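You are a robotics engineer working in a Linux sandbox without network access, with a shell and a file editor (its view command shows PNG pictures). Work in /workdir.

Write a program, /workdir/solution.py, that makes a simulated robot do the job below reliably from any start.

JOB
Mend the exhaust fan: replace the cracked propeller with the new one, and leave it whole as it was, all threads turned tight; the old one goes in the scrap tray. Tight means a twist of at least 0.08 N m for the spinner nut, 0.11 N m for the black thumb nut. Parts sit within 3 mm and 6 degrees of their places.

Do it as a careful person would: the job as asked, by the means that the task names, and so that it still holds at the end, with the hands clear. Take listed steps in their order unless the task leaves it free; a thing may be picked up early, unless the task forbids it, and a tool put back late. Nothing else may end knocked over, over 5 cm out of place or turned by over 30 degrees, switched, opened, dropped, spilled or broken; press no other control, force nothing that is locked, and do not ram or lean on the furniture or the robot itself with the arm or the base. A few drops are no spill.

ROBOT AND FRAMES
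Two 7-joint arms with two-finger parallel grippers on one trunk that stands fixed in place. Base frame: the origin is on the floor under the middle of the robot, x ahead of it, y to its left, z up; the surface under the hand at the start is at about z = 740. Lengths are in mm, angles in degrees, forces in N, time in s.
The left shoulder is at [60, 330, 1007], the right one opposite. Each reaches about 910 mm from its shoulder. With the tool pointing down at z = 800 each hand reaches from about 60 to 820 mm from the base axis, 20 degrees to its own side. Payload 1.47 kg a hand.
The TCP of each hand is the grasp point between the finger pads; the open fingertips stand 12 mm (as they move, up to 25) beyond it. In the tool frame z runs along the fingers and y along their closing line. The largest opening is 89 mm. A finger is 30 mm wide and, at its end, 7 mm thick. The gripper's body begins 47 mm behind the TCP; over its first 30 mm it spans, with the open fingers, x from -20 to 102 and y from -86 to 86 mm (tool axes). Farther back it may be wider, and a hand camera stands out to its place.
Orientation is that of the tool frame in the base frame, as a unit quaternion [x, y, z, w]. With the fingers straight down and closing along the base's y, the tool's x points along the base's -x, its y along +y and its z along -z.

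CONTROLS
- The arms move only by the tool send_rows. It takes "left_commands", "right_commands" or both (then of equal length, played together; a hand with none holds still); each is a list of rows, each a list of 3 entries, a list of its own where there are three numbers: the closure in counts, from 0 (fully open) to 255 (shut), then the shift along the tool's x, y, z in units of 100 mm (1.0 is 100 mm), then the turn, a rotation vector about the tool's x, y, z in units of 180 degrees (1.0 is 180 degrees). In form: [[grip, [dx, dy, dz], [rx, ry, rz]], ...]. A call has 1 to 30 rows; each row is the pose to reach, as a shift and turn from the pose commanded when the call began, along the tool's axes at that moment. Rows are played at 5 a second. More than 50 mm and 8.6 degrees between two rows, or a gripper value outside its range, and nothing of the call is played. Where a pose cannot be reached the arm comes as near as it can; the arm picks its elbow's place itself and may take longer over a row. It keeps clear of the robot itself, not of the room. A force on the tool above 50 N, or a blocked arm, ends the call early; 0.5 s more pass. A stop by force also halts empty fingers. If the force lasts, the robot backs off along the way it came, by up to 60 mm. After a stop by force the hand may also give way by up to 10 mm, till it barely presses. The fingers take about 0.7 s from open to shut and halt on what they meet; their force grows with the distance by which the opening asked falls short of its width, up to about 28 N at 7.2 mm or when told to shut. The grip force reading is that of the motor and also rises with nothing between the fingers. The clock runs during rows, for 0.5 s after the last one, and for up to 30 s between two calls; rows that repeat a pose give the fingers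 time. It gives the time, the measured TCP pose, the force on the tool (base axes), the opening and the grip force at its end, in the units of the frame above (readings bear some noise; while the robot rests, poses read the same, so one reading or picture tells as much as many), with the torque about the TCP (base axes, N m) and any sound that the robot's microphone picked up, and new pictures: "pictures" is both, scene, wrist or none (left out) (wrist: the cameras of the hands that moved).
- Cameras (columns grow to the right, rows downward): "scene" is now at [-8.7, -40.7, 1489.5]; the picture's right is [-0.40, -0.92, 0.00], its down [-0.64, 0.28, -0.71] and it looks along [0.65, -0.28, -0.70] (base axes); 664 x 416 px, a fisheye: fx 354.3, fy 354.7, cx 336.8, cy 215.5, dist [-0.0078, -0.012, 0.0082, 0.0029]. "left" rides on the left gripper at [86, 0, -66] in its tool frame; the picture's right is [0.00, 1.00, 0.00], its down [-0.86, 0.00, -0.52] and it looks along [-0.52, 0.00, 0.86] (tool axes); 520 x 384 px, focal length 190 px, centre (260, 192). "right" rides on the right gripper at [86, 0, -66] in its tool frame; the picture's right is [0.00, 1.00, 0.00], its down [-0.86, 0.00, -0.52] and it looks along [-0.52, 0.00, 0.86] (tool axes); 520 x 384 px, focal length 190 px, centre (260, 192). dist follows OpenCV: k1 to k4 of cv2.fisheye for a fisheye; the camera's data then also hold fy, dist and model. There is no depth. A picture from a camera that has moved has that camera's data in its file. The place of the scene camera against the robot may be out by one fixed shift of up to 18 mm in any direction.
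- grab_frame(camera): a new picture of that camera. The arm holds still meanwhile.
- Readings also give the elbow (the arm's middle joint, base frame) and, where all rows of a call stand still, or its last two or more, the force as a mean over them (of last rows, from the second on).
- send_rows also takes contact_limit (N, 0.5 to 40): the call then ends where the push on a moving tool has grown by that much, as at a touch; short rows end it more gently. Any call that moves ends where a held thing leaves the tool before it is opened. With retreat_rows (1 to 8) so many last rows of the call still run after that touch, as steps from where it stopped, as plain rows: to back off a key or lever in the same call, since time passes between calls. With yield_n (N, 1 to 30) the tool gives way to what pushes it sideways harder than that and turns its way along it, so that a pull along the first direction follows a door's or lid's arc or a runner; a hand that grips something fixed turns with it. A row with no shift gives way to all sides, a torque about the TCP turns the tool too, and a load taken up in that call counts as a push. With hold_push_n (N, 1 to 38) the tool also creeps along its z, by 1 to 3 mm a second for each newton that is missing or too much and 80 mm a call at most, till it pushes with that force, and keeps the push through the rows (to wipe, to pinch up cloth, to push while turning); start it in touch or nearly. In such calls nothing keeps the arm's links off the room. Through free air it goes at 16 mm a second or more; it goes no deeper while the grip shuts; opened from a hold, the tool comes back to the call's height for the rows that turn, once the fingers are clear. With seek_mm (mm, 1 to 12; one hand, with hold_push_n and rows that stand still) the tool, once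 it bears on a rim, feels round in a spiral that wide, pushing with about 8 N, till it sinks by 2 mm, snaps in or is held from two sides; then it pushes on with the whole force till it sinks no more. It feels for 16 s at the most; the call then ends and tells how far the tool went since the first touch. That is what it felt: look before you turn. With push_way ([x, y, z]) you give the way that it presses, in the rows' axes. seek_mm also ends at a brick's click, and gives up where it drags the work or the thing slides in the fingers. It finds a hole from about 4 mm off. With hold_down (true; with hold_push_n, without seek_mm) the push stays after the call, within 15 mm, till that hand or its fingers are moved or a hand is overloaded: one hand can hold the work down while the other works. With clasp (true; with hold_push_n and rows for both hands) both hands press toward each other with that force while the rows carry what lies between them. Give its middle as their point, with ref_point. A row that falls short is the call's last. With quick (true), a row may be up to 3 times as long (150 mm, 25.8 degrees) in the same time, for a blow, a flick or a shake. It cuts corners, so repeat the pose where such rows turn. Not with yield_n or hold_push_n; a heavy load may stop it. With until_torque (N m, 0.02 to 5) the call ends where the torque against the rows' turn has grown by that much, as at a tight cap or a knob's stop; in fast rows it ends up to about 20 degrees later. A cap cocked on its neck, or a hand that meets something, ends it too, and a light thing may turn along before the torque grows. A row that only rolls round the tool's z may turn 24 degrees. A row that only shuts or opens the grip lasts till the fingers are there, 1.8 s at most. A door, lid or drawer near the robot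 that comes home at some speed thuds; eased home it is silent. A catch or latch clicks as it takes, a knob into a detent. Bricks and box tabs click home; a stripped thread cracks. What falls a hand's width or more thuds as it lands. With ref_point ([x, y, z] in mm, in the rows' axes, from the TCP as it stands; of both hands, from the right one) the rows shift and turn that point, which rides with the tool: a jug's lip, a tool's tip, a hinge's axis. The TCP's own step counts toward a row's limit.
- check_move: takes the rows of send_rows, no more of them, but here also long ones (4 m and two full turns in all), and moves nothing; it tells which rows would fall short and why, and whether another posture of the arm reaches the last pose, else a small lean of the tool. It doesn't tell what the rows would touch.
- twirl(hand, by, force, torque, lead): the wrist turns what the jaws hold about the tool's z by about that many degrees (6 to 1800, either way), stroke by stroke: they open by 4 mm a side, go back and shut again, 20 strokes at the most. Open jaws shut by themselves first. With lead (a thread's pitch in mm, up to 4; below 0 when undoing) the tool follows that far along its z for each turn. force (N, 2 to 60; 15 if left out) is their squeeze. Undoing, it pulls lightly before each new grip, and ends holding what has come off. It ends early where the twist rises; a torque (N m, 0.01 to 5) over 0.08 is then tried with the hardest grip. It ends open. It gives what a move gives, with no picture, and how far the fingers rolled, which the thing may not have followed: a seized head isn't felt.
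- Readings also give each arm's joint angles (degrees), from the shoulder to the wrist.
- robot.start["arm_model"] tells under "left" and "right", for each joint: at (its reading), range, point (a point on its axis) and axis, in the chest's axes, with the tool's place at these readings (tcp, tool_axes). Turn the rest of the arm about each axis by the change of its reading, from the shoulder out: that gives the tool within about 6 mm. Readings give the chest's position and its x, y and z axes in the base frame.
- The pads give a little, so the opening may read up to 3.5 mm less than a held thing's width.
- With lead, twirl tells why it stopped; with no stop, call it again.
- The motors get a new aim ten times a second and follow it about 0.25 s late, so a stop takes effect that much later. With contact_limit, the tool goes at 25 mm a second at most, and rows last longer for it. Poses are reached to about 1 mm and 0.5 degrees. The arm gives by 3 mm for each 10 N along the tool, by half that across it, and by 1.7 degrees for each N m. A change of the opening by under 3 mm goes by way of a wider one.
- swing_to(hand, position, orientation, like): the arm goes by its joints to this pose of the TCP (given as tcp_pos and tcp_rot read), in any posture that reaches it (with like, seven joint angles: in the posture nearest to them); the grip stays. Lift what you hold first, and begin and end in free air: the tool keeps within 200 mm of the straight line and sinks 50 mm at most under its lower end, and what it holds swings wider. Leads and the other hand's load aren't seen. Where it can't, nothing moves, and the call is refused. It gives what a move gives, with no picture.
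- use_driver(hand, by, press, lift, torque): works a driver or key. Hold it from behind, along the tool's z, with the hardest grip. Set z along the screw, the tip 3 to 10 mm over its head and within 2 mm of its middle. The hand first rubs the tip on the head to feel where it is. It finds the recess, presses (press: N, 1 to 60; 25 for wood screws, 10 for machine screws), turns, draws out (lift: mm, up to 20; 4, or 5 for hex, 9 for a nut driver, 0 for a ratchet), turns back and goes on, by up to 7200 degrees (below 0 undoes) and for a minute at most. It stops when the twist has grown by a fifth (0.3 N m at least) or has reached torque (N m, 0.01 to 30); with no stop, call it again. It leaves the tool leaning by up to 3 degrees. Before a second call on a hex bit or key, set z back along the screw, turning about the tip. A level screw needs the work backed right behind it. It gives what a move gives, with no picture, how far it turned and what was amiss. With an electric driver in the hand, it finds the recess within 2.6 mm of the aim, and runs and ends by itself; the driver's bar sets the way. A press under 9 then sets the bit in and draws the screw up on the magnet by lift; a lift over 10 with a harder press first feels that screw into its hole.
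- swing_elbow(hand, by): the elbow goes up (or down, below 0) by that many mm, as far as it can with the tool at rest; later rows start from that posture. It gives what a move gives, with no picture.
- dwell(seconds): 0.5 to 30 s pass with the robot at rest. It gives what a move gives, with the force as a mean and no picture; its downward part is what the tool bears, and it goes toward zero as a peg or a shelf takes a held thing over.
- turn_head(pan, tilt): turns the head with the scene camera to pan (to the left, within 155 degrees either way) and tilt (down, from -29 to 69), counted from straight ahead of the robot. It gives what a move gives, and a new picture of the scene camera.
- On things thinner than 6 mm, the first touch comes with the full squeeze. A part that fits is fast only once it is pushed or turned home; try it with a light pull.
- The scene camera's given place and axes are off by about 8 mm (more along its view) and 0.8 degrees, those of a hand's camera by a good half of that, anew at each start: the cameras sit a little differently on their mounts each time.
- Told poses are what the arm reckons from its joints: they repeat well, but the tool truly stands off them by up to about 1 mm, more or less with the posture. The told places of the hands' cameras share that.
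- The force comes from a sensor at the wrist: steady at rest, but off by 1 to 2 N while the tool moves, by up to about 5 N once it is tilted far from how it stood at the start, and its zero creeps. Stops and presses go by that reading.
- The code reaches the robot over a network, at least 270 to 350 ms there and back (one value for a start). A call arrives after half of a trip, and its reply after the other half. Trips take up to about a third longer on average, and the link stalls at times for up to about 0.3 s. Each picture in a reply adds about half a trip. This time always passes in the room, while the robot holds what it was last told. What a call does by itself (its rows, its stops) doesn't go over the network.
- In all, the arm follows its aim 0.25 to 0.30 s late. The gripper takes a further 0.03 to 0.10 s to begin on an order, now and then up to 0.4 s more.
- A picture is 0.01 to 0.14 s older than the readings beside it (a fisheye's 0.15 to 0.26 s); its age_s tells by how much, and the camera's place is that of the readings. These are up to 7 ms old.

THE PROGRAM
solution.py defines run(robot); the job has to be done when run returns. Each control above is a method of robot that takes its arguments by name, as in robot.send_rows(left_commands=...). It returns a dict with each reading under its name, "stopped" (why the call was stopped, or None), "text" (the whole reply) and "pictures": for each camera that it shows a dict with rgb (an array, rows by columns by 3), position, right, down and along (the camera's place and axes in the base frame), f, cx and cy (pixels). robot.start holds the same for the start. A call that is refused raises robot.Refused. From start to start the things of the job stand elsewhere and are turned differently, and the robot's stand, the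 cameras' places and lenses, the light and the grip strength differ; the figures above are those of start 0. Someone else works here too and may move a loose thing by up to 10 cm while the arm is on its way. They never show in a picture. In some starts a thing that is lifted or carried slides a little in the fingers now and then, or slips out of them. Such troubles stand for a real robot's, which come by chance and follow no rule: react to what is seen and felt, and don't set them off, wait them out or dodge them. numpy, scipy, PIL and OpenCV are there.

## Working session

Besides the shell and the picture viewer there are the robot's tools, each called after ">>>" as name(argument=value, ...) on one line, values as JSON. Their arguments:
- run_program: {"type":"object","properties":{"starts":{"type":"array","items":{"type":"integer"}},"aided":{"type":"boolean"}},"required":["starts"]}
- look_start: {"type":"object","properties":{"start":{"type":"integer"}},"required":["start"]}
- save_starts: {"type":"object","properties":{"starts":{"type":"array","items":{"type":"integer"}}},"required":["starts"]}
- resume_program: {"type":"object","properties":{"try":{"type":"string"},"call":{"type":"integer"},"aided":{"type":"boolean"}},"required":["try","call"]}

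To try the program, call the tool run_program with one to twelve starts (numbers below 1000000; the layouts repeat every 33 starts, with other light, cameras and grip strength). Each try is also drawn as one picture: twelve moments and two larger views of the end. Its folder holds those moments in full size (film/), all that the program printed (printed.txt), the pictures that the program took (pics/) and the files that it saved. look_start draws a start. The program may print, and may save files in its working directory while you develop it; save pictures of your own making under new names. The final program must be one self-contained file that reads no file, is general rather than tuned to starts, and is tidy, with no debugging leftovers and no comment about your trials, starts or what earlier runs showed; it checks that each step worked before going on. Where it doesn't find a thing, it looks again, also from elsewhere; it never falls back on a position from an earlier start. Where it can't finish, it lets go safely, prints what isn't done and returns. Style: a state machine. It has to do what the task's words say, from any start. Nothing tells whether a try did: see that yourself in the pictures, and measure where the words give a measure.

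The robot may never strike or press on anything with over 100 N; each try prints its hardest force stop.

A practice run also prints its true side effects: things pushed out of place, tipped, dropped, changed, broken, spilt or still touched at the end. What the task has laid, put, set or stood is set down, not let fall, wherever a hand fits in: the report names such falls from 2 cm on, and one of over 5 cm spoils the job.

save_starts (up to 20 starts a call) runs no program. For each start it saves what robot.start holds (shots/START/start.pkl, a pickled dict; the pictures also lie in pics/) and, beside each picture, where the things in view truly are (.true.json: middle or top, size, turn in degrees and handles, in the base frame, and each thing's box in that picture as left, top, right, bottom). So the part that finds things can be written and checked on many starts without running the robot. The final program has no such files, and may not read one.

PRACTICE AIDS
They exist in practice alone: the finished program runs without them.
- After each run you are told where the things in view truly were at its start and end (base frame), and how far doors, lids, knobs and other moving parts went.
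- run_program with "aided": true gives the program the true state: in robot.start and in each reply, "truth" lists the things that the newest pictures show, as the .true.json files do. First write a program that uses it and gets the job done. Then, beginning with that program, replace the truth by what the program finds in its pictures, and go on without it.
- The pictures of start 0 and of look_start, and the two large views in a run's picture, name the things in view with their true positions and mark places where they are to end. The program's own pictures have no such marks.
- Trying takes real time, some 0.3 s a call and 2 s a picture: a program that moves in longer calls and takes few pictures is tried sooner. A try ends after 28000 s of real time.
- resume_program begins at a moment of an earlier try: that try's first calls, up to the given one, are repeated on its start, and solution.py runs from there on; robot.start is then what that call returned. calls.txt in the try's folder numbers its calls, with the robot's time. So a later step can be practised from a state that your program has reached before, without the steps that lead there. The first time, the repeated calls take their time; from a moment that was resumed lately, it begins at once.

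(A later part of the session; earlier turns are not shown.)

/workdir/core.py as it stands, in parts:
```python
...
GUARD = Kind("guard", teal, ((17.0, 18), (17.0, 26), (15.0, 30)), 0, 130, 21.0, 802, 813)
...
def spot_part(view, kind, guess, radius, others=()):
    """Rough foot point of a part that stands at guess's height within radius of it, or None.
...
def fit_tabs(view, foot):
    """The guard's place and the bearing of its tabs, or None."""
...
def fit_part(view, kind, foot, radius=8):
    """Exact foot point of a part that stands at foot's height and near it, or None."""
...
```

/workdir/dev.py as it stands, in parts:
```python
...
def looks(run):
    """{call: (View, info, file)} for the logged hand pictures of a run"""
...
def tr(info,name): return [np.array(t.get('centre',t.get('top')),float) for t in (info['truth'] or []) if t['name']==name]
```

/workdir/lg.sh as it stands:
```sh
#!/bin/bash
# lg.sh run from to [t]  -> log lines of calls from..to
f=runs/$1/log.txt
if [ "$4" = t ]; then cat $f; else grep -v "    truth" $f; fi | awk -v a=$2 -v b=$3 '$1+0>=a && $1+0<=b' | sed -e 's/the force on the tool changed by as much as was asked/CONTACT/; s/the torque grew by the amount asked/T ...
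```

>>> run_program(starts=[0,1,2,7,17,23,9,19,24,6,29,22], aided=true)

```text
start 0: the program ran to its end; ended at 602 s after 189 calls; force stops 0; side effects: none; picture: runs/013_start0/film.png
truly, at the start (base frame, mm): new propeller middle [419.0, -167.0, 753.0], turned -67.0 degrees; small wire guard middle [600.0, 140.0, 817.0], turned -90.0 degrees; spinner nut middle [600.0, 140.0, 801.0], turned -90.0 degrees; black thumb nut middle [514.0, 226.0, 810.0], turned -90.0 degrees; black thumb nut middle [686.0, 54.0, 810.0], turned -90.0 degrees; cracked propeller middle [600.0, 140.0, 780.0], turned -90.0 degrees; scrap top [703.0, -138.0, 744.0], turned -84.0 degrees; exhaust fan middle [600.0, 140.0, 776.0], turned -90.0 degrees
truly, at the end (base frame, mm): new propeller middle [419.0, -167.0, 753.0], turned -67.0 degrees; small wire guard middle [330.0, 139.0, 755.0], turned -90.0 degrees; spinner nut middle [366.0, 459.0, 748.0], turned 57.0 degrees; black thumb nut middle [392.0, 365.0, 746.0], turned 16.0 degrees; black thumb nut middle [465.0, 365.0, 747.0], turned 45.0 degrees; cracked propeller middle [635.0, 124.0, 798.0], turned -92.0 degrees; scrap top [703.0, -138.0, 744.0], turned -84.0 degrees; red cross screwdriver middle [450.0, -484.0, 811.0], turned -90.0 degrees; tool block middle [450.0, -485.0, 763.0], turned -90.0 degrees; pinion spindle middle [450.0, -580.0, 779.0], turned -90.0 degrees; worm gear middle [540.0, -540.0, 745.0], turned -92.0 degrees; parts block middle [450.0, -615.0, 750.0], turned -90.0 degrees; large spur gear middle [450.0, -640.0, 774.0], turned -90.0 degrees; worm shaft middle [640.0, -541.0, 759.0], turned -90.0 degrees; shaft rest middle [640.0, -540.0, 750.0], turned -90.0 degrees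; exhaust fan middle [599.0, 138.0, 776.0], turned -90.0 degrees
Setback, trying to put the cracked propeller in the scrap tray: the cracked propeller has left the fingers
Setback, trying to put the cracked propeller in the scrap tray: the fingers met something over the cracked propeller
Setback, trying to put the cracked propeller in the scrap tray: the fingers met something over the cracked propeller
Setback, trying to put the cracked propeller in the scrap tray: the fingers met something over the cracked propeller
Setback, trying to put the cracked propeller in the scrap tray: the fingers do not have the cracked propeller
Setback, trying to put the cracked propeller in the scrap tray: the fingers met something over the cracked propeller
Setback, trying to put the cracked propeller in the scrap tray: the fingers met something over the cracked propeller
Setback, trying to put the cracked propeller in the scrap tray: the fingers met something over the cracked propeller
Not done: put the cracked propeller in the scrap tray; fit the new propeller; tighten the spinner nut; put the guard back; tighten the thumb nuts; check the mended fan
calls 189 clock 602.1

start 1: the program ran to its end; ended at 1559 s after 477 calls; force stops 0; side effects: none; picture: runs/013_start1/film.png
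truly, at the start (base frame, mm): new propeller middle [427.0, -68.0, 753.0], turned -156.0 degrees; small wire guard middle [650.0, 90.0, 817.0], turned -90.0 degrees; spinner nut middle [650.0, 90.0, 801.0], turned -90.0 degrees; black thumb nut middle [564.0, 176.0, 810.0], turned -90.0 degrees; black thumb nut middle [736.0, 4.0, 810.0], turned -90.0 degrees; cracked propeller middle [650.0, 90.0, 780.0], turned -90.0 degrees; scrap top [757.0, -139.0, 744.0], turned -89.0 degrees; exhaust fan middle [650.0, 90.0, 776.0], turned -90.0 degrees; scrap tray middle [757.0, -139.0, 752.0], turned -89.0 degrees
truly, at the end (base frame, mm): new propeller middle [648.0, 91.0, 780.0], turned -179.0 degrees; small wire guard middle [358.0, 265.0, 755.0], turned -90.0 degrees; spinner nut middle [648.0, 91.0, 801.0], turned 129.0 degrees; black thumb nut middle [285.0, 15.0, 746.0], turned -25.0 degrees; black thumb nut middle [418.0, 90.0, 746.0], turned -151.0 degrees; cracked propeller middle [757.0, -138.0, 757.0], turned -110.0 degrees; scrap top [757.0, -139.0, 744.0], turned -89.0 degrees; red cross screwdriver middle [500.0, -534.0, 811.0], turned -90.0 degrees; tool block middle [500.0, -535.0, 763.0], turned -90.0 degrees; pinion spindle middle [500.0, -630.0, 779.0], turned -90.0 degrees; parts block middle [500.0, -665.0, 750.0], turned -90.0 degrees; large spur gear middle [500.0, -690.0, 774.0], turned -90.0 degrees; worm shaft middle [690.0, -591.0, 759.0], turned -90.0 degrees; shaft rest middle [690.0, -590.0, 750.0], turned -90.0 degrees; yellow t-shirt middle [736.0, 500.0, 742.0], its own corners (two of the hem, then the upper outer ends) [[493.0, 650.0, 742.0], [517.0, 318.0, 742.0], [868.0, 257.0, 743.0], [833.0, 760.0, 743.0]], the middle of its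 top edge [939.0, 515.0, 742.0], 100% lying open
Setback, trying to put the guard back: the guard is nowhere to be seen
Setback, trying to put the guard back: the guard is nowhere to be seen
Setback, trying to put the guard back: the guard is nowhere to be seen
Setback, trying to put the guard back: the guard is nowhere to be seen
Setback, trying to put the guard back: the guard is nowhere to be seen
Setback, trying to put the guard back: the guard is nowhere to be seen
Setback, trying to put the guard back: the guard is nowhere to be seen
Setback, trying to put the guard back: the guard is nowhere to be seen
Not done: put the guard back; tighten the thumb nuts; check the mended fan
calls 477 clock 1558.7

start 2: the program ran to its end; ended at 1637 s after 478 calls; force stops 0; side effects: none; picture: runs/013_start2/film.png
truly, at the start (base frame, mm): new propeller middle [433.0, -251.0, 753.0], turned -135.0 degrees; small wire guard middle [600.0, 40.0, 817.0], turned -90.0 degrees; spinner nut middle [600.0, 40.0, 801.0], turned -90.0 degrees; black thumb nut middle [514.0, 126.0, 810.0], turned -90.0 degrees; black thumb nut middle [686.0, -46.0, 810.0], turned -90.0 degrees; cracked propeller middle [600.0, 40.0, 780.0], turned -90.0 degrees; scrap top [674.0, -192.0, 744.0], turned 84.0 degrees; exhaust fan middle [600.0, 40.0, 776.0], turned -90.0 degrees; scrap tray middle [674.0, -192.0, 752.0], turned 84.0 degrees; red cross screwdriver middle [450.0, -584.0, 811.0], turned -90.0 degrees
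truly, at the end (base frame, mm): new propeller middle [600.0, 41.0, 780.0], turned -89.0 degrees; small wire guard middle [340.0, 110.0, 755.0], turned -89.0 degrees; spinner nut middle [600.0, 41.0, 801.0], turned 129.0 degrees; black thumb nut middle [367.0, -105.0, 746.0], turned -17.0 degrees; black thumb nut middle [285.0, -85.0, 746.0], turned 34.0 degrees; cracked propeller middle [674.0, -191.0, 757.0], turned -111.0 degrees; scrap top [674.0, -192.0, 744.0], turned 84.0 degrees; red cross screwdriver middle [450.0, -584.0, 811.0], turned -90.0 degrees; tool block middle [450.0, -585.0, 763.0], turned -90.0 degrees; pinion spindle middle [450.0, -680.0, 779.0], turned -90.0 degrees; worm gear middle [540.0, -640.0, 745.0], turned -92.0 degrees; yellow t-shirt middle [686.0, 451.0, 742.0], its own corners (two of the hem, then the upper outer ends) [[443.0, 601.0, 742.0], [467.0, 268.0, 742.0], [818.0, 207.0, 743.0], [783.0, 711.0, 743.0]], the middle of its top edge [888.0, 465.0, 742.0], 100% lying open; parts block middle [450.0, -715.0, 750.0], turned -90.0 degrees; large spur gear middle [450.0, -740.0, 774.0], turned -90.0 degrees; shaft rest middle [640.0, -640.0, 750.0], turned -90.0 degrees; scrap tray middle [674.0, -192.0, 752.0], turned 84.0 degrees
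Setback, trying to put the guard back: the guard is nowhere to be seen
Setback, trying to put the guard back: the guard is nowhere to be seen
Setback, trying to put the guard back: the guard is nowhere to be seen
Setback, trying to put the guard back: the guard is nowhere to be seen
Setback, trying to put the guard back: the guard is nowhere to be seen
Setback, trying to put the guard back: the guard is nowhere to be seen
Setback, trying to put the guard back: the guard is nowhere to be seen
Setback, trying to put the guard back: the guard is nowhere to be seen
Not done: put the guard back; tighten the thumb nuts; check the mended fan
calls 478 clock 1636.5

start 7: the program ran to its end; ended at 1535 s after 482 calls; force stops 0; side effects: none; picture: runs/013_start7/film.png
truly, at the start (base frame, mm): new propeller middle [426.0, -34.0, 753.0], turned -83.0 degrees; small wire guard middle [650.0, 90.0, 817.0], turned -90.0 degrees; spinner nut middle [650.0, 90.0, 801.0], turned -90.0 degrees; black thumb nut middle [564.0, 176.0, 810.0], turned -90.0 degrees; cracked propeller middle [650.0, 90.0, 780.0], turned -90.0 degrees; scrap top [728.0, -170.0, 744.0], turned -77.0 degrees; exhaust fan middle [650.0, 90.0, 776.0], turned -90.0 degrees; red cross screwdriver middle [500.0, -533.0, 811.0], turned -90.0 degrees; scrap tray middle [728.0, -170.0, 752.0], turned -77.0 degrees
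truly, at the end (base frame, mm): new propeller middle [649.0, 90.0, 780.0], turned -90.0 degrees; small wire guard middle [380.0, 275.0, 755.0], turned -90.0 degrees; spinner nut middle [649.0, 90.0, 801.0], turned 130.0 degrees; black thumb nut middle [285.0, 45.0, 746.0], turned -38.0 degrees; black thumb nut middle [425.0, 100.0, 746.0], turned -150.0 degrees; cracked propeller middle [729.0, -169.0, 757.0], turned -112.0 degrees; scrap top [728.0, -170.0, 744.0], turned -77.0 degrees; red cross screwdriver middle [500.0, -533.0, 811.0], turned -90.0 degrees; tool block middle [500.0, -535.0, 763.0], turned -90.0 degrees; pinion spindle middle [500.0, -630.0, 779.0], turned -90.0 degrees; parts block middle [500.0, -665.0, 750.0], turned -90.0 degrees; large spur gear middle [500.0, -690.0, 774.0], turned -90.0 degrees; shaft rest middle [690.0, -590.0, 750.0], turned -90.0 degrees; yellow t-shirt middle [736.0, 501.0, 742.0], its own corners (two of the hem, then the upper outer ends) [[493.0, 651.0, 742.0], [517.0, 318.0, 742.0], [868.0, 257.0, 743.0], [833.0, 761.0, 743.0]], the middle of its top edge [938.0, 515.0, 742.0], 100% lying open
Setback, trying to put the guard back: the guard is nowhere to be seen
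Setback, trying to put the guard back: the guard is nowhere to be seen
Setback, trying to put the guard back: the guard is nowhere to be seen
Setback, trying to put the guard back: the guard is nowhere to be seen
Setback, trying to put the guard back: the guard is nowhere to be seen
Setback, trying to put the guard back: the guard is nowhere to be seen
Setback, trying to put the guard back: the guard is nowhere to be seen
Setback, trying to put the guard back: the guard is nowhere to be seen
Not done: put the guard back; tighten the thumb nuts; check the mended fan
calls 482 clock 1535.0

start 17: the program ran to its end; ended at 1396 s after 454 calls; force stops 0; side effects: none; picture: runs/013_start17/film.png
truly, at the start (base frame, mm): new propeller middle [478.0, -302.0, 753.0], turned -157.0 degrees; small wire guard middle [600.0, -60.0, 817.0], turned -90.0 degrees; spinner nut middle [600.0, -60.0, 801.0], turned -90.0 degrees; black thumb nut middle [514.0, 26.0, 810.0], turned -90.0 degrees; black thumb nut middle [686.0, -146.0, 810.0], turned -90.0 degrees; cracked propeller middle [600.0, -60.0, 780.0], turned -90.0 degrees; scrap top [712.0, -305.0, 744.0], turned -85.0 degrees; exhaust fan middle [600.0, -60.0, 776.0], turned -90.0 degrees
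truly, at the end (base frame, mm): new propeller middle [599.0, -58.0, 780.0], turned -178.0 degrees; small wire guard middle [335.0, -73.0, 755.0], turned -90.0 degrees; spinner nut middle [599.0, -58.0, 801.0], turned 125.0 degrees; black thumb nut middle [364.0, 140.0, 746.0], turned 11.0 degrees; black thumb nut middle [255.0, 127.0, 746.0], turned 66.0 degrees; cracked propeller middle [712.0, -304.0, 757.0], turned -115.0 degrees; scrap top [712.0, -305.0, 744.0], turned -85.0 degrees; red cross screwdriver middle [450.0, -684.0, 811.0], turned -90.0 degrees; tool block middle [450.0, -685.0, 763.0], turned -90.0 degrees; yellow t-shirt middle [686.0, 351.0, 742.0], its own corners (two of the hem, then the upper outer ends) [[443.0, 501.0, 742.0], [467.0, 168.0, 742.0], [818.0, 107.0, 743.0], [783.0, 611.0, 743.0]], the middle of its top edge [888.0, 365.0, 742.0], 100% lying open; scrap tray middle [712.0, -305.0, 752.0], turned -85.0 degrees; pinion spindle middle [450.0, -780.0, 779.0], turned -90.0 degrees
Setback, trying to put the guard back: the guard is nowhere to be seen
Setback, trying to put the guard back: the guard is nowhere to be seen
Setback, trying to put the guard back: the guard is nowhere to be seen
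Setback, trying to put the guard back: the guard is nowhere to be seen
Setback, trying to put the guard back: the guard is nowhere to be seen
Setback, trying to put the guard back: the guard is nowhere to be seen
Setback, trying to put the guard back: the guard is nowhere to be seen
Setback, trying to put the guard back: the guard is nowhere to be seen
Not done: put the guard back; tighten the thumb nuts; check the mended fan
calls 454 clock 1395.6

start 23: the program ran to its end; ended at 1523 s after 476 calls; force stops 0; side effects: none; picture: runs/013_start23/film.png
truly, at the start (base frame, mm): new propeller middle [441.0, -227.0, 753.0], turned -91.0 degrees; small wire guard middle [650.0, -60.0, 817.0], turned -90.0 degrees; spinner nut middle [650.0, -60.0, 801.0], turned -90.0 degrees; black thumb nut middle [564.0, 26.0, 810.0], turned -90.0 degrees; black thumb nut middle [736.0, -146.0, 810.0], turned -90.0 degrees; cracked propeller middle [650.0, -60.0, 780.0], turned -90.0 degrees; scrap top [766.0, -342.0, 744.0], turned -80.0 degrees; exhaust fan middle [650.0, -60.0, 776.0], turned -90.0 degrees
truly, at the end (base frame, mm): new propeller middle [649.0, -62.0, 780.0], turned -81.0 degrees; small wire guard middle [391.0, 39.0, 755.0], turned -90.0 degrees; spinner nut middle [649.0, -62.0, 801.0], turned 126.0 degrees; black thumb nut middle [285.0, -160.0, 746.0], turned -24.0 degrees; black thumb nut middle [565.0, -332.0, 746.0], turned -161.0 degrees; cracked propeller middle [766.0, -341.0, 757.0], turned -111.0 degrees; scrap top [766.0, -342.0, 744.0], turned -80.0 degrees; red cross screwdriver middle [500.0, -683.0, 811.0], turned -90.0 degrees; tool block middle [500.0, -685.0, 763.0], turned -90.0 degrees; yellow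 t-shirt middle [736.0, 351.0, 742.0], its own corners (two of the hem, then the upper outer ends) [[493.0, 501.0, 742.0], [517.0, 168.0, 742.0], [868.0, 107.0, 743.0], [833.0, 611.0, 743.0]], the middle of its top edge [938.0, 365.0, 742.0], 100% lying open
Setback, trying to put the guard back: the guard is nowhere to be seen
Setback, trying to put the guard back: the guard is nowhere to be seen
Setback, trying to put the guard back: the guard is nowhere to be seen
Setback, trying to put the guard back: the guard is nowhere to be seen
Setback, trying to put the guard back: the guard is nowhere to be seen
Setback, trying to put the guard back: the guard is nowhere to be seen
Setback, trying to put the guard back: the guard is nowhere to be seen
Setback, trying to put the guard back: the guard is nowhere to be seen
Not done: put the guard back; tighten the thumb nuts; check the mended fan
calls 476 clock 1522.5

start 9: the program ran to its end; ended at 1513 s after 487 calls; force stops 0; side effects: none; picture: runs/013_start9/film.png
truly, at the start (base frame, mm): new propeller middle [526.0, -297.0, 753.0], turned 174.0 degrees; small wire guard middle [650.0, -10.0, 817.0], turned -90.0 degrees; black thumb nut middle [564.0, 76.0, 810.0], turned -90.0 degrees; black thumb nut middle [736.0, -96.0, 810.0], turned -90.0 degrees; cracked propeller middle [650.0, -10.0, 780.0], turned -90.0 degrees; scrap top [772.0, -250.0, 744.0], turned -90.0 degrees; exhaust fan middle [650.0, -10.0, 776.0], turned -90.0 degrees
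truly, at the end (base frame, mm): new propeller middle [650.0, -10.0, 780.0], turned -179.0 degrees; small wire guard middle [396.0, -69.0, 755.0], turned -90.0 degrees; spinner nut middle [650.0, -10.0, 801.0], turned 128.0 degrees; black thumb nut middle [370.0, 155.0, 746.0], turned 9.0 degrees; black thumb nut middle [290.0, 111.0, 746.0], turned 7.0 degrees; cracked propeller middle [772.0, -249.0, 757.0], turned -112.0 degrees; scrap top [772.0, -250.0, 744.0], turned -90.0 degrees; red cross screwdriver middle [500.0, -633.0, 811.0], turned -90.0 degrees; tool block middle [500.0, -635.0, 763.0], turned -90.0 degrees; pinion spindle middle [500.0, -730.0, 779.0], turned -90.0 degrees; yellow t-shirt middle [736.0, 401.0, 742.0], its own corners (two of the hem, then the upper outer ends) [[493.0, 551.0, 742.0], [517.0, 218.0, 742.0], [868.0, 157.0, 743.0], [833.0, 661.0, 743.0]], the middle of its top edge [938.0, 415.0, 742.0], 100% lying open
Setback, trying to put the guard back: the guard is nowhere to be seen
Setback, trying to put the guard back: the guard is nowhere to be seen
Setback, trying to put the guard back: the guard is nowhere to be seen
Setback, trying to put the guard back: the guard is nowhere to be seen
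Setback, trying to put the guard back: the guard is nowhere to be seen
Setback, trying to put the guard back: the guard is nowhere to be seen
Setback, trying to put the guard back: the guard is nowhere to be seen
Setback, trying to put the guard back: the guard is nowhere to be seen
Not done: put the guard back; tighten the thumb nuts; check the mended fan
calls 487 clock 1512.5

start 19: the program ran to its end; ended at 1608 s after 482 calls; force stops 0; side effects: none; picture: runs/013_start19/film.png
truly, at the start (base frame, mm): new propeller middle [552.0, -210.0, 753.0], turned -59.0 degrees; small wire guard middle [650.0, 40.0, 817.0], turned -90.0 degrees; spinner nut middle [650.0, 40.0, 801.0], turned -90.0 degrees; black thumb nut middle [564.0, 126.0, 810.0], turned -90.0 degrees; black thumb nut middle [736.0, -46.0, 810.0], turned -90.0 degrees; cracked propeller middle [650.0, 40.0, 780.0], turned -90.0 degrees; scrap top [775.0, -224.0, 744.0], turned -87.0 degrees; exhaust fan middle [650.0, 40.0, 776.0], turned -90.0 degrees; red cross screwdriver middle [500.0, -583.0, 811.0], turned -90.0 degrees
truly, at the end (base frame, mm): new propeller middle [650.0, 40.0, 780.0], turned 2.0 degrees; small wire guard middle [380.0, 114.0, 755.0], turned -89.0 degrees; spinner nut middle [650.0, 40.0, 801.0], turned 131.0 degrees; black thumb nut middle [429.0, 320.0, 746.0], turned 32.0 degrees; black thumb nut middle [421.0, -93.0, 746.0], turned -130.0 degrees; cracked propeller middle [775.0, -224.0, 757.0], turned -113.0 degrees; scrap top [775.0, -224.0, 744.0], turned -87.0 degrees; red cross screwdriver middle [500.0, -583.0, 811.0], turned -90.0 degrees; tool block middle [500.0, -585.0, 763.0], turned -90.0 degrees; pinion spindle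 middle [500.0, -680.0, 779.0], turned -90.0 degrees; worm gear middle [590.0, -640.0, 745.0], turned -92.0 degrees; parts block middle [500.0, -715.0, 750.0], turned -90.0 degrees; large spur gear middle [500.0, -740.0, 774.0], turned -90.0 degrees; yellow t-shirt middle [736.0, 451.0, 742.0], its own corners (two of the hem, then the upper outer ends) [[493.0, 601.0, 742.0], [517.0, 268.0, 742.0], [868.0, 207.0, 743.0], [833.0, 711.0, 743.0]], the middle of its top edge [938.0, 465.0, 742.0], 100% lying open
Setback, trying to put the guard back: the guard is nowhere to be seen
Setback, trying to put the guard back: the guard is nowhere to be seen
Setback, trying to put the guard back: the guard is nowhere to be seen
Setback, trying to put the guard back: the guard is nowhere to be seen
Setback, trying to put the guard back: the guard is nowhere to be seen
Setback, trying to put the guard back: the guard is nowhere to be seen
Setback, trying to put the guard back: the guard is nowhere to be seen
Setback, trying to put the guard back: the guard is nowhere to be seen
Not done: put the guard back; tighten the thumb nuts; check the mended fan
calls 482 clock 1607.7

start 24: the program ran to its end; ended at 1343 s after 411 calls; force stops 0; side effects: none; picture: runs/013_start24/film.png
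truly, at the start (base frame, mm): new propeller middle [558.0, -150.0, 753.0], turned -89.0 degrees; small wire guard middle [650.0, 90.0, 817.0], turned -90.0 degrees; spinner nut middle [650.0, 90.0, 801.0], turned -90.0 degrees; black thumb nut middle [564.0, 176.0, 810.0], turned -90.0 degrees; black thumb nut middle [736.0, 4.0, 810.0], turned -90.0 degrees; cracked propeller middle [650.0, 90.0, 780.0], turned -90.0 degrees; scrap top [760.0, -188.0, 744.0], turned -92.0 degrees; exhaust fan middle [650.0, 90.0, 776.0], turned -90.0 degrees; red cross screwdriver middle [500.0, -533.0, 811.0], turned -90.0 degrees; scrap tray middle [760.0, -188.0, 752.0], turned -92.0 degrees
truly, at the end (base frame, mm): new propeller middle [558.0, -150.0, 753.0], turned -89.0 degrees; small wire guard middle [395.0, 160.0, 755.0], turned -90.0 degrees; spinner nut middle [533.0, 238.0, 748.0], turned 101.0 degrees; black thumb nut middle [340.0, -51.0, 746.0], turned -25.0 degrees; black thumb nut middle [424.0, -41.0, 746.0], turned -59.0 degrees; cracked propeller middle [649.0, 90.0, 780.0], turned -91.0 degrees; scrap top [760.0, -188.0, 744.0], turned -92.0 degrees; red cross screwdriver middle [500.0, -533.0, 811.0], turned -90.0 degrees; tool block middle [500.0, -535.0, 763.0], turned -90.0 degrees; pinion spindle middle [500.0, -630.0, 779.0], turned -90.0 degrees; worm gear middle [590.0, -590.0, 745.0], turned -92.0 degrees; parts block middle [500.0, -665.0, 750.0], turned -90.0 degrees; large spur gear middle [500.0, -690.0, 774.0], turned -90.0 degrees; shaft rest middle [690.0, -590.0, 750.0], turned -90.0 degrees; yellow t-shirt middle [736.0, 501.0, 742.0], its own corners (two of the hem, then the upper outer ends) [[493.0, 651.0, 742.0], [517.0, 318.0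, 742.0], [868.0, 257.0, 743.0], [833.0, 761.0, 743.0]], the middle of its top edge [938.0, 515.0, 742.0], 100% lying open
Setback, trying to undo the spinner nut: the spinner nut has left the fingers
Setback, trying to put the cracked propeller in the scrap tray: the cracked propeller has left the fingers
Setback, trying to put the cracked propeller in the scrap tray: the cracked propeller is nowhere to be seen
Setback, trying to put the cracked propeller in the scrap tray: the cracked propeller is nowhere to be seen
Setback, trying to put the cracked propeller in the scrap tray: the cracked propeller is nowhere to be seen
Setback, trying to put the cracked propeller in the scrap tray: the cracked propeller is nowhere to be seen
Setback, trying to put the cracked propeller in the scrap tray: the cracked propeller is nowhere to be seen
Setback, trying to put the cracked propeller in the scrap tray: the cracked propeller is nowhere to be seen
Setback, trying to put the cracked propeller in the scrap tray: the cracked propeller is nowhere to be seen
Not done: put the cracked propeller in the scrap tray; fit the new propeller; tighten the spinner nut; put the guard back; tighten the thumb nuts; check the mended fan
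calls 411 clock 1343.2

start 6: the program ran to its end; ended at 1478 s after 458 calls; force stops 0; side effects: none; picture: runs/013_start6/film.png
truly, at the start (base frame, mm): new propeller middle [362.0, -107.0, 753.0], turned -76.0 degrees; small wire guard middle [600.0, 140.0, 817.0], turned -90.0 degrees; spinner nut middle [600.0, 140.0, 801.0], turned -90.0 degrees; black thumb nut middle [514.0, 226.0, 810.0], turned -90.0 degrees; black thumb nut middle [686.0, 54.0, 810.0], turned -90.0 degrees; cracked propeller middle [600.0, 140.0, 780.0], turned -90.0 degrees; scrap top [730.0, -131.0, 744.0], turned -90.0 degrees; exhaust fan middle [600.0, 140.0, 776.0], turned -90.0 degrees
truly, at the end (base frame, mm): new propeller middle [599.0, 140.0, 780.0], turned -92.0 degrees; small wire guard middle [345.0, 159.0, 755.0], turned -90.0 degrees; spinner nut middle [599.0, 140.0, 801.0], turned 133.0 degrees; black thumb nut middle [391.0, 365.0, 746.0], turned 33.0 degrees; black thumb nut middle [254.0, -16.0, 746.0], turned -24.0 degrees; cracked propeller middle [730.0, -131.0, 757.0], turned -115.0 degrees; scrap top [730.0, -131.0, 744.0], turned -90.0 degrees; red cross screwdriver middle [450.0, -484.0, 811.0], turned -90.0 degrees; tool block middle [450.0, -485.0, 763.0], turned -90.0 degrees; pinion spindle middle [450.0, -580.0, 779.0], turned -90.0 degrees; worm gear middle [540.0, -540.0, 745.0], turned -92.0 degrees; parts block middle [450.0, -615.0, 750.0], turned -90.0 degrees; large spur gear middle [450.0, -640.0, 774.0], turned -90.0 degrees; worm shaft middle [640.0, -540.0, 759.0], turned -90.0 degrees; shaft rest middle [640.0, -540.0, 750.0], turned -90.0 degrees; exhaust fan middle [599.0, 140.0, 776.0], turned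 -90.0 degrees
Setback, trying to put the guard back: the guard is nowhere to be seen
Setback, trying to put the guard back: the guard is nowhere to be seen
Setback, trying to put the guard back: the guard is nowhere to be seen
Setback, trying to put the guard back: the guard is nowhere to be seen
Setback, trying to put the guard back: the guard is nowhere to be seen
Setback, trying to put the guard back: the guard is nowhere to be seen
Setback, trying to put the guard back: the guard is nowhere to be seen
Setback, trying to put the guard back: the guard is nowhere to be seen
Not done: put the guard back; tighten the thumb nuts; check the mended fan
calls 458 clock 1478.0

start 29: the program ran to its end; ended at 1480 s after 446 calls; force stops 0; side effects: none; picture: runs/013_start29/film.png
truly, at the start (base frame, mm): new propeller middle [373.0, -79.0, 753.0], turned 128.0 degrees; small wire guard middle [600.0, 40.0, 817.0], turned -90.0 degrees; spinner nut middle [600.0, 40.0, 801.0], turned -90.0 degrees; black thumb nut middle [514.0, 126.0, 810.0], turned -90.0 degrees; black thumb nut middle [686.0, -46.0, 810.0], turned -90.0 degrees; cracked propeller middle [600.0, 40.0, 780.0], turned -90.0 degrees; scrap top [715.0, -225.0, 744.0], turned -92.0 degrees; exhaust fan middle [600.0, 40.0, 776.0], turned -90.0 degrees; scrap tray middle [715.0, -225.0, 752.0], turned -92.0 degrees; red cross screwdriver middle [450.0, -584.0, 811.0], turned -90.0 degrees
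truly, at the end (base frame, mm): new propeller middle [598.0, 42.0, 780.0], turned 89.0 degrees; small wire guard middle [349.0, 166.0, 755.0], turned -90.0 degrees; spinner nut middle [598.0, 41.0, 801.0], turned 129.0 degrees; black thumb nut middle [254.0, 1.0, 746.0], turned -24.0 degrees; black thumb nut middle [384.0, -244.0, 746.0], turned -2.0 degrees; cracked propeller middle [717.0, -224.0, 757.0], turned -116.0 degrees; scrap top [715.0, -225.0, 744.0], turned -92.0 degrees; red cross screwdriver middle [450.0, -584.0, 811.0], turned -90.0 degrees; tool block middle [450.0, -585.0, 763.0], turned -90.0 degrees; pinion spindle middle [450.0, -680.0, 779.0], turned -90.0 degrees; worm gear middle [540.0, -640.0, 745.0], turned -92.0 degrees; yellow t-shirt middle [686.0, 451.0, 742.0], its own corners (two of the hem, then the upper outer ends) [[443.0, 601.0, 742.0], [467.0, 268.0, 742.0], [818.0, 207.0, 743.0], [783.0, 711.0, 743.0]], the middle of its top edge [888.0, 465.0, 742.0], 100% lying open; parts block middle [450.0, -715.0, 750.0], turned -90.0 degrees; large spur gear middle [450.0, -740.0, 774.0], turned -90.0 degrees; worm shaft middle [640.0, -640.0, 759.0], turned -90.0 degrees; shaft rest middle [640.0, -640.0, 750.0], turned -90.0 degrees
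Setback, trying to put the guard back: the guard is nowhere to be seen
Setback, trying to put the guard back: the guard is nowhere to be seen
Setback, trying to put the guard back: the guard is nowhere to be seen
Setback, trying to put the guard back: the guard is nowhere to be seen
Setback, trying to put the guard back: the guard is nowhere to be seen
Setback, trying to put the guard back: the guard is nowhere to be seen
Setback, trying to put the guard back: the guard is nowhere to be seen
Setback, trying to put the guard back: the guard is nowhere to be seen
Not done: put the guard back; tighten the thumb nuts; check the mended fan
calls 446 clock 1480.3

start 22: the program ran to its end; ended at 1444 s after 456 calls; force stops 0; side effects: none; picture: runs/013_start22/film.png
truly, at the start (base frame, mm): new propeller middle [409.0, -312.0, 753.0], turned -154.0 degrees; small wire guard middle [600.0, -60.0, 817.0], turned -90.0 degrees; spinner nut middle [600.0, -60.0, 801.0], turned -90.0 degrees; black thumb nut middle [514.0, 26.0, 810.0], turned -90.0 degrees; black thumb nut middle [686.0, -146.0, 810.0], turned -90.0 degrees; cracked propeller middle [600.0, -60.0, 780.0], turned -90.0 degrees; scrap top [704.0, -329.0, 744.0], turned -87.0 degrees; exhaust fan middle [600.0, -60.0, 776.0], turned -90.0 degrees; red cross screwdriver middle [450.0, -684.0, 811.0], turned -90.0 degrees; scrap tray middle [704.0, -329.0, 752.0], turned -87.0 degrees; tool block middle [450.0, -685.0, 763.0], turned -90.0 degrees
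truly, at the end (base frame, mm): new propeller middle [600.0, -61.0, 780.0], turned -88.0 degrees; small wire guard middle [341.0, -61.0, 755.0], turned -90.0 degrees; spinner nut middle [599.0, -61.0, 801.0], turned 126.0 degrees; black thumb nut middle [369.0, 155.0, 746.0], turned 13.0 degrees; black thumb nut middle [255.0, 139.0, 746.0], turned 69.0 degrees; cracked propeller middle [705.0, -328.0, 757.0], turned -117.0 degrees; scrap top [704.0, -329.0, 744.0], turned -87.0 degrees; red cross screwdriver middle [450.0, -684.0, 811.0], turned -90.0 degrees; tool block middle [450.0, -685.0, 763.0], turned -90.0 degrees; yellow t-shirt middle [686.0, 350.0, 742.0], its own corners (two of the hem, then the upper outer ends) [[443.0, 500.0, 742.0], [467.0, 168.0, 742.0], [818.0, 107.0, 743.0], [783.0, 610.0, 743.0]], the middle of its top edge [889.0, 365.0, 742.0], 100% lying open; scrap tray middle [704.0, -329.0, 752.0], turned -87.0 degrees; pinion spindle middle [450.0, -780.0, 779.0], turned -90.0 degrees
Setback, trying to put the guard back: the guard is nowhere to be seen
Setback, trying to put the guard back: the guard is nowhere to be seen
Setback, trying to put the guard back: the guard is nowhere to be seen
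Setback, trying to put the guard back: the guard is nowhere to be seen
Setback, trying to put the guard back: the guard is nowhere to be seen
Setback, trying to put the guard back: the guard is nowhere to be seen
Setback, trying to put the guard back: the guard is nowhere to be seen
Setback, trying to put the guard back: the guard is nowhere to be seen
Not done: put the guard back; tighten the thumb nuts; check the mended fan
calls 456 clock 1444.2
```

```bash
cd /workdir && n=$(grep -n "GUARD_ON" runs/013_start1/log.txt | head -1 | cut -d: -f1); sed -n "$n,+14p" runs/013_start1/log.txt | cut -c1-200 | grep -v truth; echo; n=$(grep -n "SPINNER_ON" runs/013_start1/log.txt | head -1 | awk '{print $2}'); W=170 ./lg.sh 013_start1 $n $((n+55)) | grep -v turn_freely | cut -c1-170
```

```text
 196  637.7 GUARD_ON 
 196  637.7 PICK left guard 0.00 f
 196  637.7 LOCATE left guard
 197  642.6   look l n20 <[295.2 273.8 884.0] 225.3 0> e[-1.1 -0.9 0.1] F[0.3 -0.1 -1.1] Tz0.000 w33.6 J1/7=23/66 
 198  645.3   look l n8 <[367.2 203.4 883.6] 225.3 0> e[0.2 -0.6 -0.3] F[0.2 0.0 -0.8] Tz-0.000 w33.6 J1/7=28/70 
 198  645.3     find_part(guard, [357.7 264.3 740.0], 40, ()) -> None
 198  645.3     find_part(guard, [357.7 264.3 740.0], 150, ()) -> None
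 199  649.1   look l n12 <[361.4 264.5 925.6] 167.6 0> e[0.0 0.2 0.7] F[0.3 0.3 -0.9] Tz-0.000 w33.6 J1/7=35/11 
 200  652.6   look l n12 <[296.1 275.6 883.7] 225.2 0> e[-0.1 -0.6 -0.2] F[0.3 0.1 -0.9] Tz0.000 w33.6 J1/7=20/63 
 201  655.3   look l n8 <[366.4 205.3 883.4] 225.0 0> e[-0.5 -0.2 -0.5] F[0.4 0.4 -0.9] Tz-0.000 w33.6 J1/7=24/68 

 157  515.1   look r n5 <[648.5 90.0 832.4] 215.3 12> e[0.2 0.2 0.4] F[-0.4 0.2 0.2] Tz-0.021 w42.9 J1/7=33/3 
 157  515.1 SPINNER_ON 
 158  518.3   move r n10 <[540.5 -106.7 934.8] 196.6 7> e[-0.4 -0.6 -0.2] F[-0.1 0.2 0.0] Tz-0.010 w42.9 J1/7=25/9 
 159  521.0 swing_to
 159  521.0 PICK left spinner nut 0.00
 159  521.0 LOCATE left spinner nut
 160  524.8   look l n15 <[342.3 140.9 825.5] 137.8 0> e[-0.5 0.7 -0.7] F[0.1 -0.2 -0.5] Tz0.010 w32.8 J1/7=15/-14 
 161  527.5   look l n8 <[274.7 66.9 825.6] 137.5 0> e[-0.5 0.4 -0.6] F[-0.2 -0.1 -1.1] Tz-0.000 w32.8 J1/7=23/-0 
 161  527.5     find_part(spinner nut, [344.1 70.1 740.0], 40, ()) -> ([344.28 69.99 740.00] 0.00)
 162  530.2   look l n8 <[344.1 69.9 778.3] 137.5 0> e[-0.2 -0.1 0.3] F[0.0 -0.5 -1.1] Tz-0.000 w32.8 J1/7=16/1 
 162  530.2     fit_part[pick](spinner nut, [344.3 70.0 740.0]) -> [-0.01 0.20]
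 162  530.2 GRASP left spinner nut [344.3 70.1 740.0] <[344.3 70.0 743.0] 137.5 0>
 163  531.9   move l n3 <[344.0 69.9 778.4] 137.5 0> e[-0.2 -0.2 0.4] F[-0.2 -0.3 -0.9] Tz-0.000 w32.8 J1/7=16/1 
 164  535.2   feel l n12 <[344.2 70.5 742.7] 137.5 0> e[-0.0 0.4 -0.3] F[0.1 -0.4 -0.8] Tz-0.000 w32.8 J1/7=17/6 
 165  537.1   set_grip l n3 <[344.3 70.4 742.9] 137.5 0> e[0.1 0.3 -0.1] F[0.2 -0.2 -0.4] Tz0.000 w22.7 J1/7=17/6 
 166  538.8   move l n4 <[343.5 70.5 767.9] 137.5 0> e[-0.7 0.4 -0.1] F[0.2 -0.3 -0.8] Tz-0.000 w22.7 J1/7=16/2 
 166  538.8 OFFER left f 119.00
 167  543.0   look l n17 <[648.2 90.3 828.8] 157.7 0> e[-0.0 0.4 -0.2] F[0.4 -0.3 -0.7] Tz-0.000 w22.7 J1/7=12/5 
 167  543.0     find_fan(([648.2 89.8 802.0] 135.18)) -> ([648.11 90.53 802.00] 135.07)
 167  543.0     fit_part[check_hold](spinner nut, [648.2 90.3 825.8]) -> [-0.20 0.20]
 168  547.7   move l n18 <[647.7 90.0 815.2] 276.7 0> e[-0.4 -0.5 0.2] F[0.3 -0.2 -1.1] Tz-0.000 w22.7 J1/7=29/115 
 169  550.4   feel l n12 <[648.1 90.3 803.7] 276.7 0> e[-0.0 -0.2 4.7] F[0.4 -0.5 -0.9] Tz0.010 w22.7 J1/7=29/115 ["row 9: CONTACT
 169  550.4 START_THREAD left spinner nut -1.10
 170  555.3   tugs l n20 <[647.9 90.2 802.8] 38.9 0> e[-0.2 -0.3 -3.5] F[2.9 -1.2 -5.2] Tz-0.010 w22.7 J1/7=-2/-104 
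 170  555.3 RUN_DOWN left spinner nut
 172  562.4   run_down l n12 <[647.8 90.1 802.4] 38.8 0> e[-0.3 -0.5 0.0] F[-0.6 0.7 -0.9] Tz-0.030 w22.7 J1/7=-2/-104 
 174  569.6   run_down l n12 <[648.1 90.1 801.2] 38.6 0> e[0.0 -0.4 -0.5] F[0.0 -0.2 -0.7] Tz0.010 w22.4 J1/7=-2/-104 
 176  576.8   run_down l n12 <[648.1 90.3 801.1] 38.9 0> e[0.0 -0.3 0.0] F[-0.3 0.3 -0.8] Tz-0.010 w22.4 J1/7=-2/-104 
 178  584.0   run_down l n12 <[648.0 90.0 799.9] 38.6 0> e[-0.1 -0.6 -0.5] F[-0.3 0.0 -0.6] Tz-0.010 w22.1 J1/7=-2/-104 
 180  591.1   run_down l n12 <[648.0 90.0 799.7] 38.6 0> e[-0.1 -0.5 -0.0] F[-0.3 -0.1 -0.7] Tz-0.000 w22.4 J1/7=-3/-104 
 182  598.5   run_down l n12 <[648.3 90.5 798.7] 38.6 0> e[0.2 0.0 -0.4] F[-0.5 0.0 -0.4] Tz0.010 w22.4 J1/7=-2/-104 
 184  608.5   run_down l n26 <[648.0 90.4 797.7] 38.6 0> e[-0.1 -0.1 -0.7] F[-0.9 0.9 -0.7] Tz0.020 w22.4 J1/7=-2/-104 
 186  618.5   run_down l n26 <[647.7 90.1 797.3] 38.7 0> e[-0.4 -0.5 -0.5] F[0.1 -0.4 -0.8] Tz0.050 w22.4 J1/7=-3/-103 
 188  624.0   run_down l n26 <[648.0 90.1 797.1] -90.2 0> e[-0.1 -0.4 0.0] F[0.2 0.1 -0.7] Tz-0.090 w22.4 J1/7=29/108 ['row 5: TORQUE']
 189  625.9 TIGHTEN left spinner nut
 190  627.6   set_grip l n3 <[647.9 90.6 797.8] 277.1 0> e[-0.2 0.1 0.1] F[-1.0 0.0 -0.5] Tz-0.050 w22.4 J1/7=30/114 
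 191  629.3   tighten l n4 <[648.0 90.8 797.8] 271.0 0> e[-0.1 0.3 0.1] F[0.3 0.1 -1.0] Tz0.050 w22.4 J1/7=29/109 
 192  631.0   tighten l n4 <[648.1 90.9 797.6] 265.2 0> e[-0.0 0.4 -0.1] F[0.1 -0.1 -0.5] Tz0.060 w22.4 J1/7=28/104 
 193  632.7   tighten l n4 <[648.1 90.9 797.6] 259.5 0> e[0.0 0.3 -0.1] F[0.3 0.0 -0.5] Tz0.300 w22.4 J1/7=28/99 
 194  634.2   tighten l n3 <[648.2 91.1 797.6] 257.7 0> e[0.1 0.5 -0.1] F[0.6 0.2 -0.7] Tz0.300 w22.7 J1/7=27/97 
 195  635.9   set_grip l n3 <[648.1 90.6 797.7] 256.9 0> e[0.0 0.1 -0.0] F[0.0 -0.3 -1.2] Tz0.000 w33.6 J1/7=27/96 
 196  637.7   move l n5 <[648.2 90.4 852.9] 256.9 0> e[0.1 -0.1 -0.1] F[-0.3 0.1 -0.8] Tz0.010 w33.6 J1/7=27/97 
 196  637.7 GUARD_ON 
 196  637.7 PICK left guard 0.00 f
 196  637.7 LOCATE left guard
 197  642.6   look l n20 <[295.2 273.8 884.0] 225.3 0> e[-1.1 -0.9 0.1] F[0.3 -0.1 -1.1] Tz0.000 w33.6 J1/7=23/66 
 198  645.3   look l n8 <[367.2 203.4 883.6] 225.3 0> e[0.2 -0.6 -0.3] F[0.2 0.0 -0.8] Tz-0.000 w33.6 J1/7=28/70 
 198  645.3     find_part(guard, [357.7 264.3 740.0], 40, ()) -> None
 198  645.3     find_part(guard, [357.7 264.3 740.0], 150, ()) -> None
 199  649.1   look l n12 <[361.4 264.5 925.6] 167.6 0> e[0.0 0.2 0.7] F[0.3 0.3 -0.9] Tz-0.000 w33.6 J1/7=35/11 
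 200  652.6   look l n12 <[296.1 275.6 883.7] 225.2 0> e[-0.1 -0.6 -0.2] F[0.3 0.1 -0.9] Tz0.000 w33.6 J1/7=20/63 
 201  655.3   look l n8 <[366.4 205.3 883.4] 225.0 0> e[-0.5 -0.2 -0.5] F[0.4 0.4 -0.9] Tz-0.000 w33.6 J1/7=24/68 
 201  655.3     find_part(guard, [357.7 265.8 740.0], 40, ()) -> None
 201  655.3     find_part(guard, [357.7 265.8 740.0], 150, ()) -> None
 202  661.3   look l n23 <[358.5 260.7 925.3] 77.5 0> e[0.7 0.2 0.4] F[-0.1 0.1 -0.8] Tz0.000 w33.6 J1/7=49/-71 
 203  667.0   look l n23 <[297.8 276.3 883.9] 225.0 0> e[0.0 0.1 0.0] F[0.7 -0.4 -0.8] Tz-0.000 w33.6 J1/7=14/58 
 204  669.7   look l n8 <[368.0 205.3 884.0] 225.0 0> e[-0.5 -0.2 0.1] F[0.1 -0.3 -0.6] Tz0.010 w33.6 J1/7=17/65 
 204  669.7     find_part(guard, [359.2 265.8 740.0], 40, ()) -> None
 204  669.7     find_part(guard, [359.2 265.8 740.0], 150, ()) -> None
 205  672.9   look l n9 <[357.8 268.0 925.3] 257.4 0> e[0.1 -0.0 0.4] F[0.1 -0.4 -0.7] Tz0.000 w33.6 J1/7=7/87 
 206  675.5   move l n7 <[366.2 321.1 934.8] 231.6 0> e[-0.4 0.3 -0.2] F[0.3 -0.1 -1.1] Tz0.010 w33.6 J1/7=8/56 
 207  677.7 swing_to
 208  679.0 turn_head 
 209  682.6   look l n11 <[277.6 282.4 884.0] 224.9 0> e[0.5 0.5 0.1] F[0.2 0.0 -0.7] Tz0.010 w33.6 J1/7=-7/43 
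 210  685.3   look l n8 <[347.4 210.5 883.8] 224.8 0> e[-0.4 -0.7 -0.1] F[0.1 -0.3 -0.5] Tz-0.000 w33.6 J1/7=-8/52 
 210  685.3     find_part(guard, [338.5 271.5 740.0], 40, ()) -> None
 210  685.3     find_part(guard, [338.5 271.5 740.0], 150, ()) -> None
 211  687.5 turn_head 
 212  690.4   look l n8 <[274.1 282.0 884.3] 224.9 0> e[0.1 0.0 0.4] F[-0.1 0.0 -0.7] Tz0.010 w33.6 J1/7=-6/43 
```

```bash
cd /workdir && for r in runs/013_*; do echo -n "${r#runs/013_}: "; grep -E "tighten [lr] |TIGHTEN" $r/log.txt | sed -e 's/.*TIGHTEN.*/|/; s/.*Tz\([-0-9.]*\).*/\1/' | tr '\n' ' '; echo; done; grep -h -i "crack\b\|sound\|heard" runs/013_*/log.txt | head -5 | cut -c1-200
cat > t14.py <<'EOF'
from dev import *; import core
from core import *
Ls=looks('013_start1')
views=[Ls[197][0],Ls[198][0]]; print(Ls[197][2],Ls[198][2],tr(Ls[197][1],'small wire guard'))
g=np.array([357.7,264.3,740])
for v in views:
    f=spot_part(v,GUARD,g,40); print(f, None if f is None else fit_part(v,GUARD,f), fit_tabs(v,g))
cv2.imwrite('v/a.png',np.hstack([cv2.imread(Ls[c][2]) for c in (197,198)]))
EOF
python3 t14.py
```

```text
start0: 
start1: | 0.050 0.060 0.300 0.300 
start17: | 0.110 0.360 0.260 
start19: | 0.060 0.380 0.300 
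start2: | 0.100 0.360 0.320 
start22: | 0.040 0.300 0.270 
start23: | 0.130 0.080 0.240 0.210 
start24: 
start29: | 0.090 0.350 0.330 
start6: | 0.010 0.170 0.240 
start7: | 0.140 0.250 0.300 
start9: | 0.050 0.230 0.260 
 126  424.7   move l n18 <[465.6 325.6 787.0] 204.1 0> e[41.1 -49.1 14.0] F[-0.4 2.6 -0.2] Tz0.020 w0.0 J1/7=36/21 ['heard: thud', 'stopped in row 15 (left hand): the held thing left the tool']
runs/013_start1/pics/240_left.png runs/013_start1/pics/241_left.png [array([358., 265., 755.])]
None None Spot(point=array([357.86570456, 264.80650895, 740.        ]), yaw=np.float64(135.10724509017138))
[357.7 264.3 740. ] [357.28797393 264.47297223 740.        ] Spot(point=array([357.78619732, 264.61858802, 740.        ]), yaw=np.float64(135.08545660233278))
```

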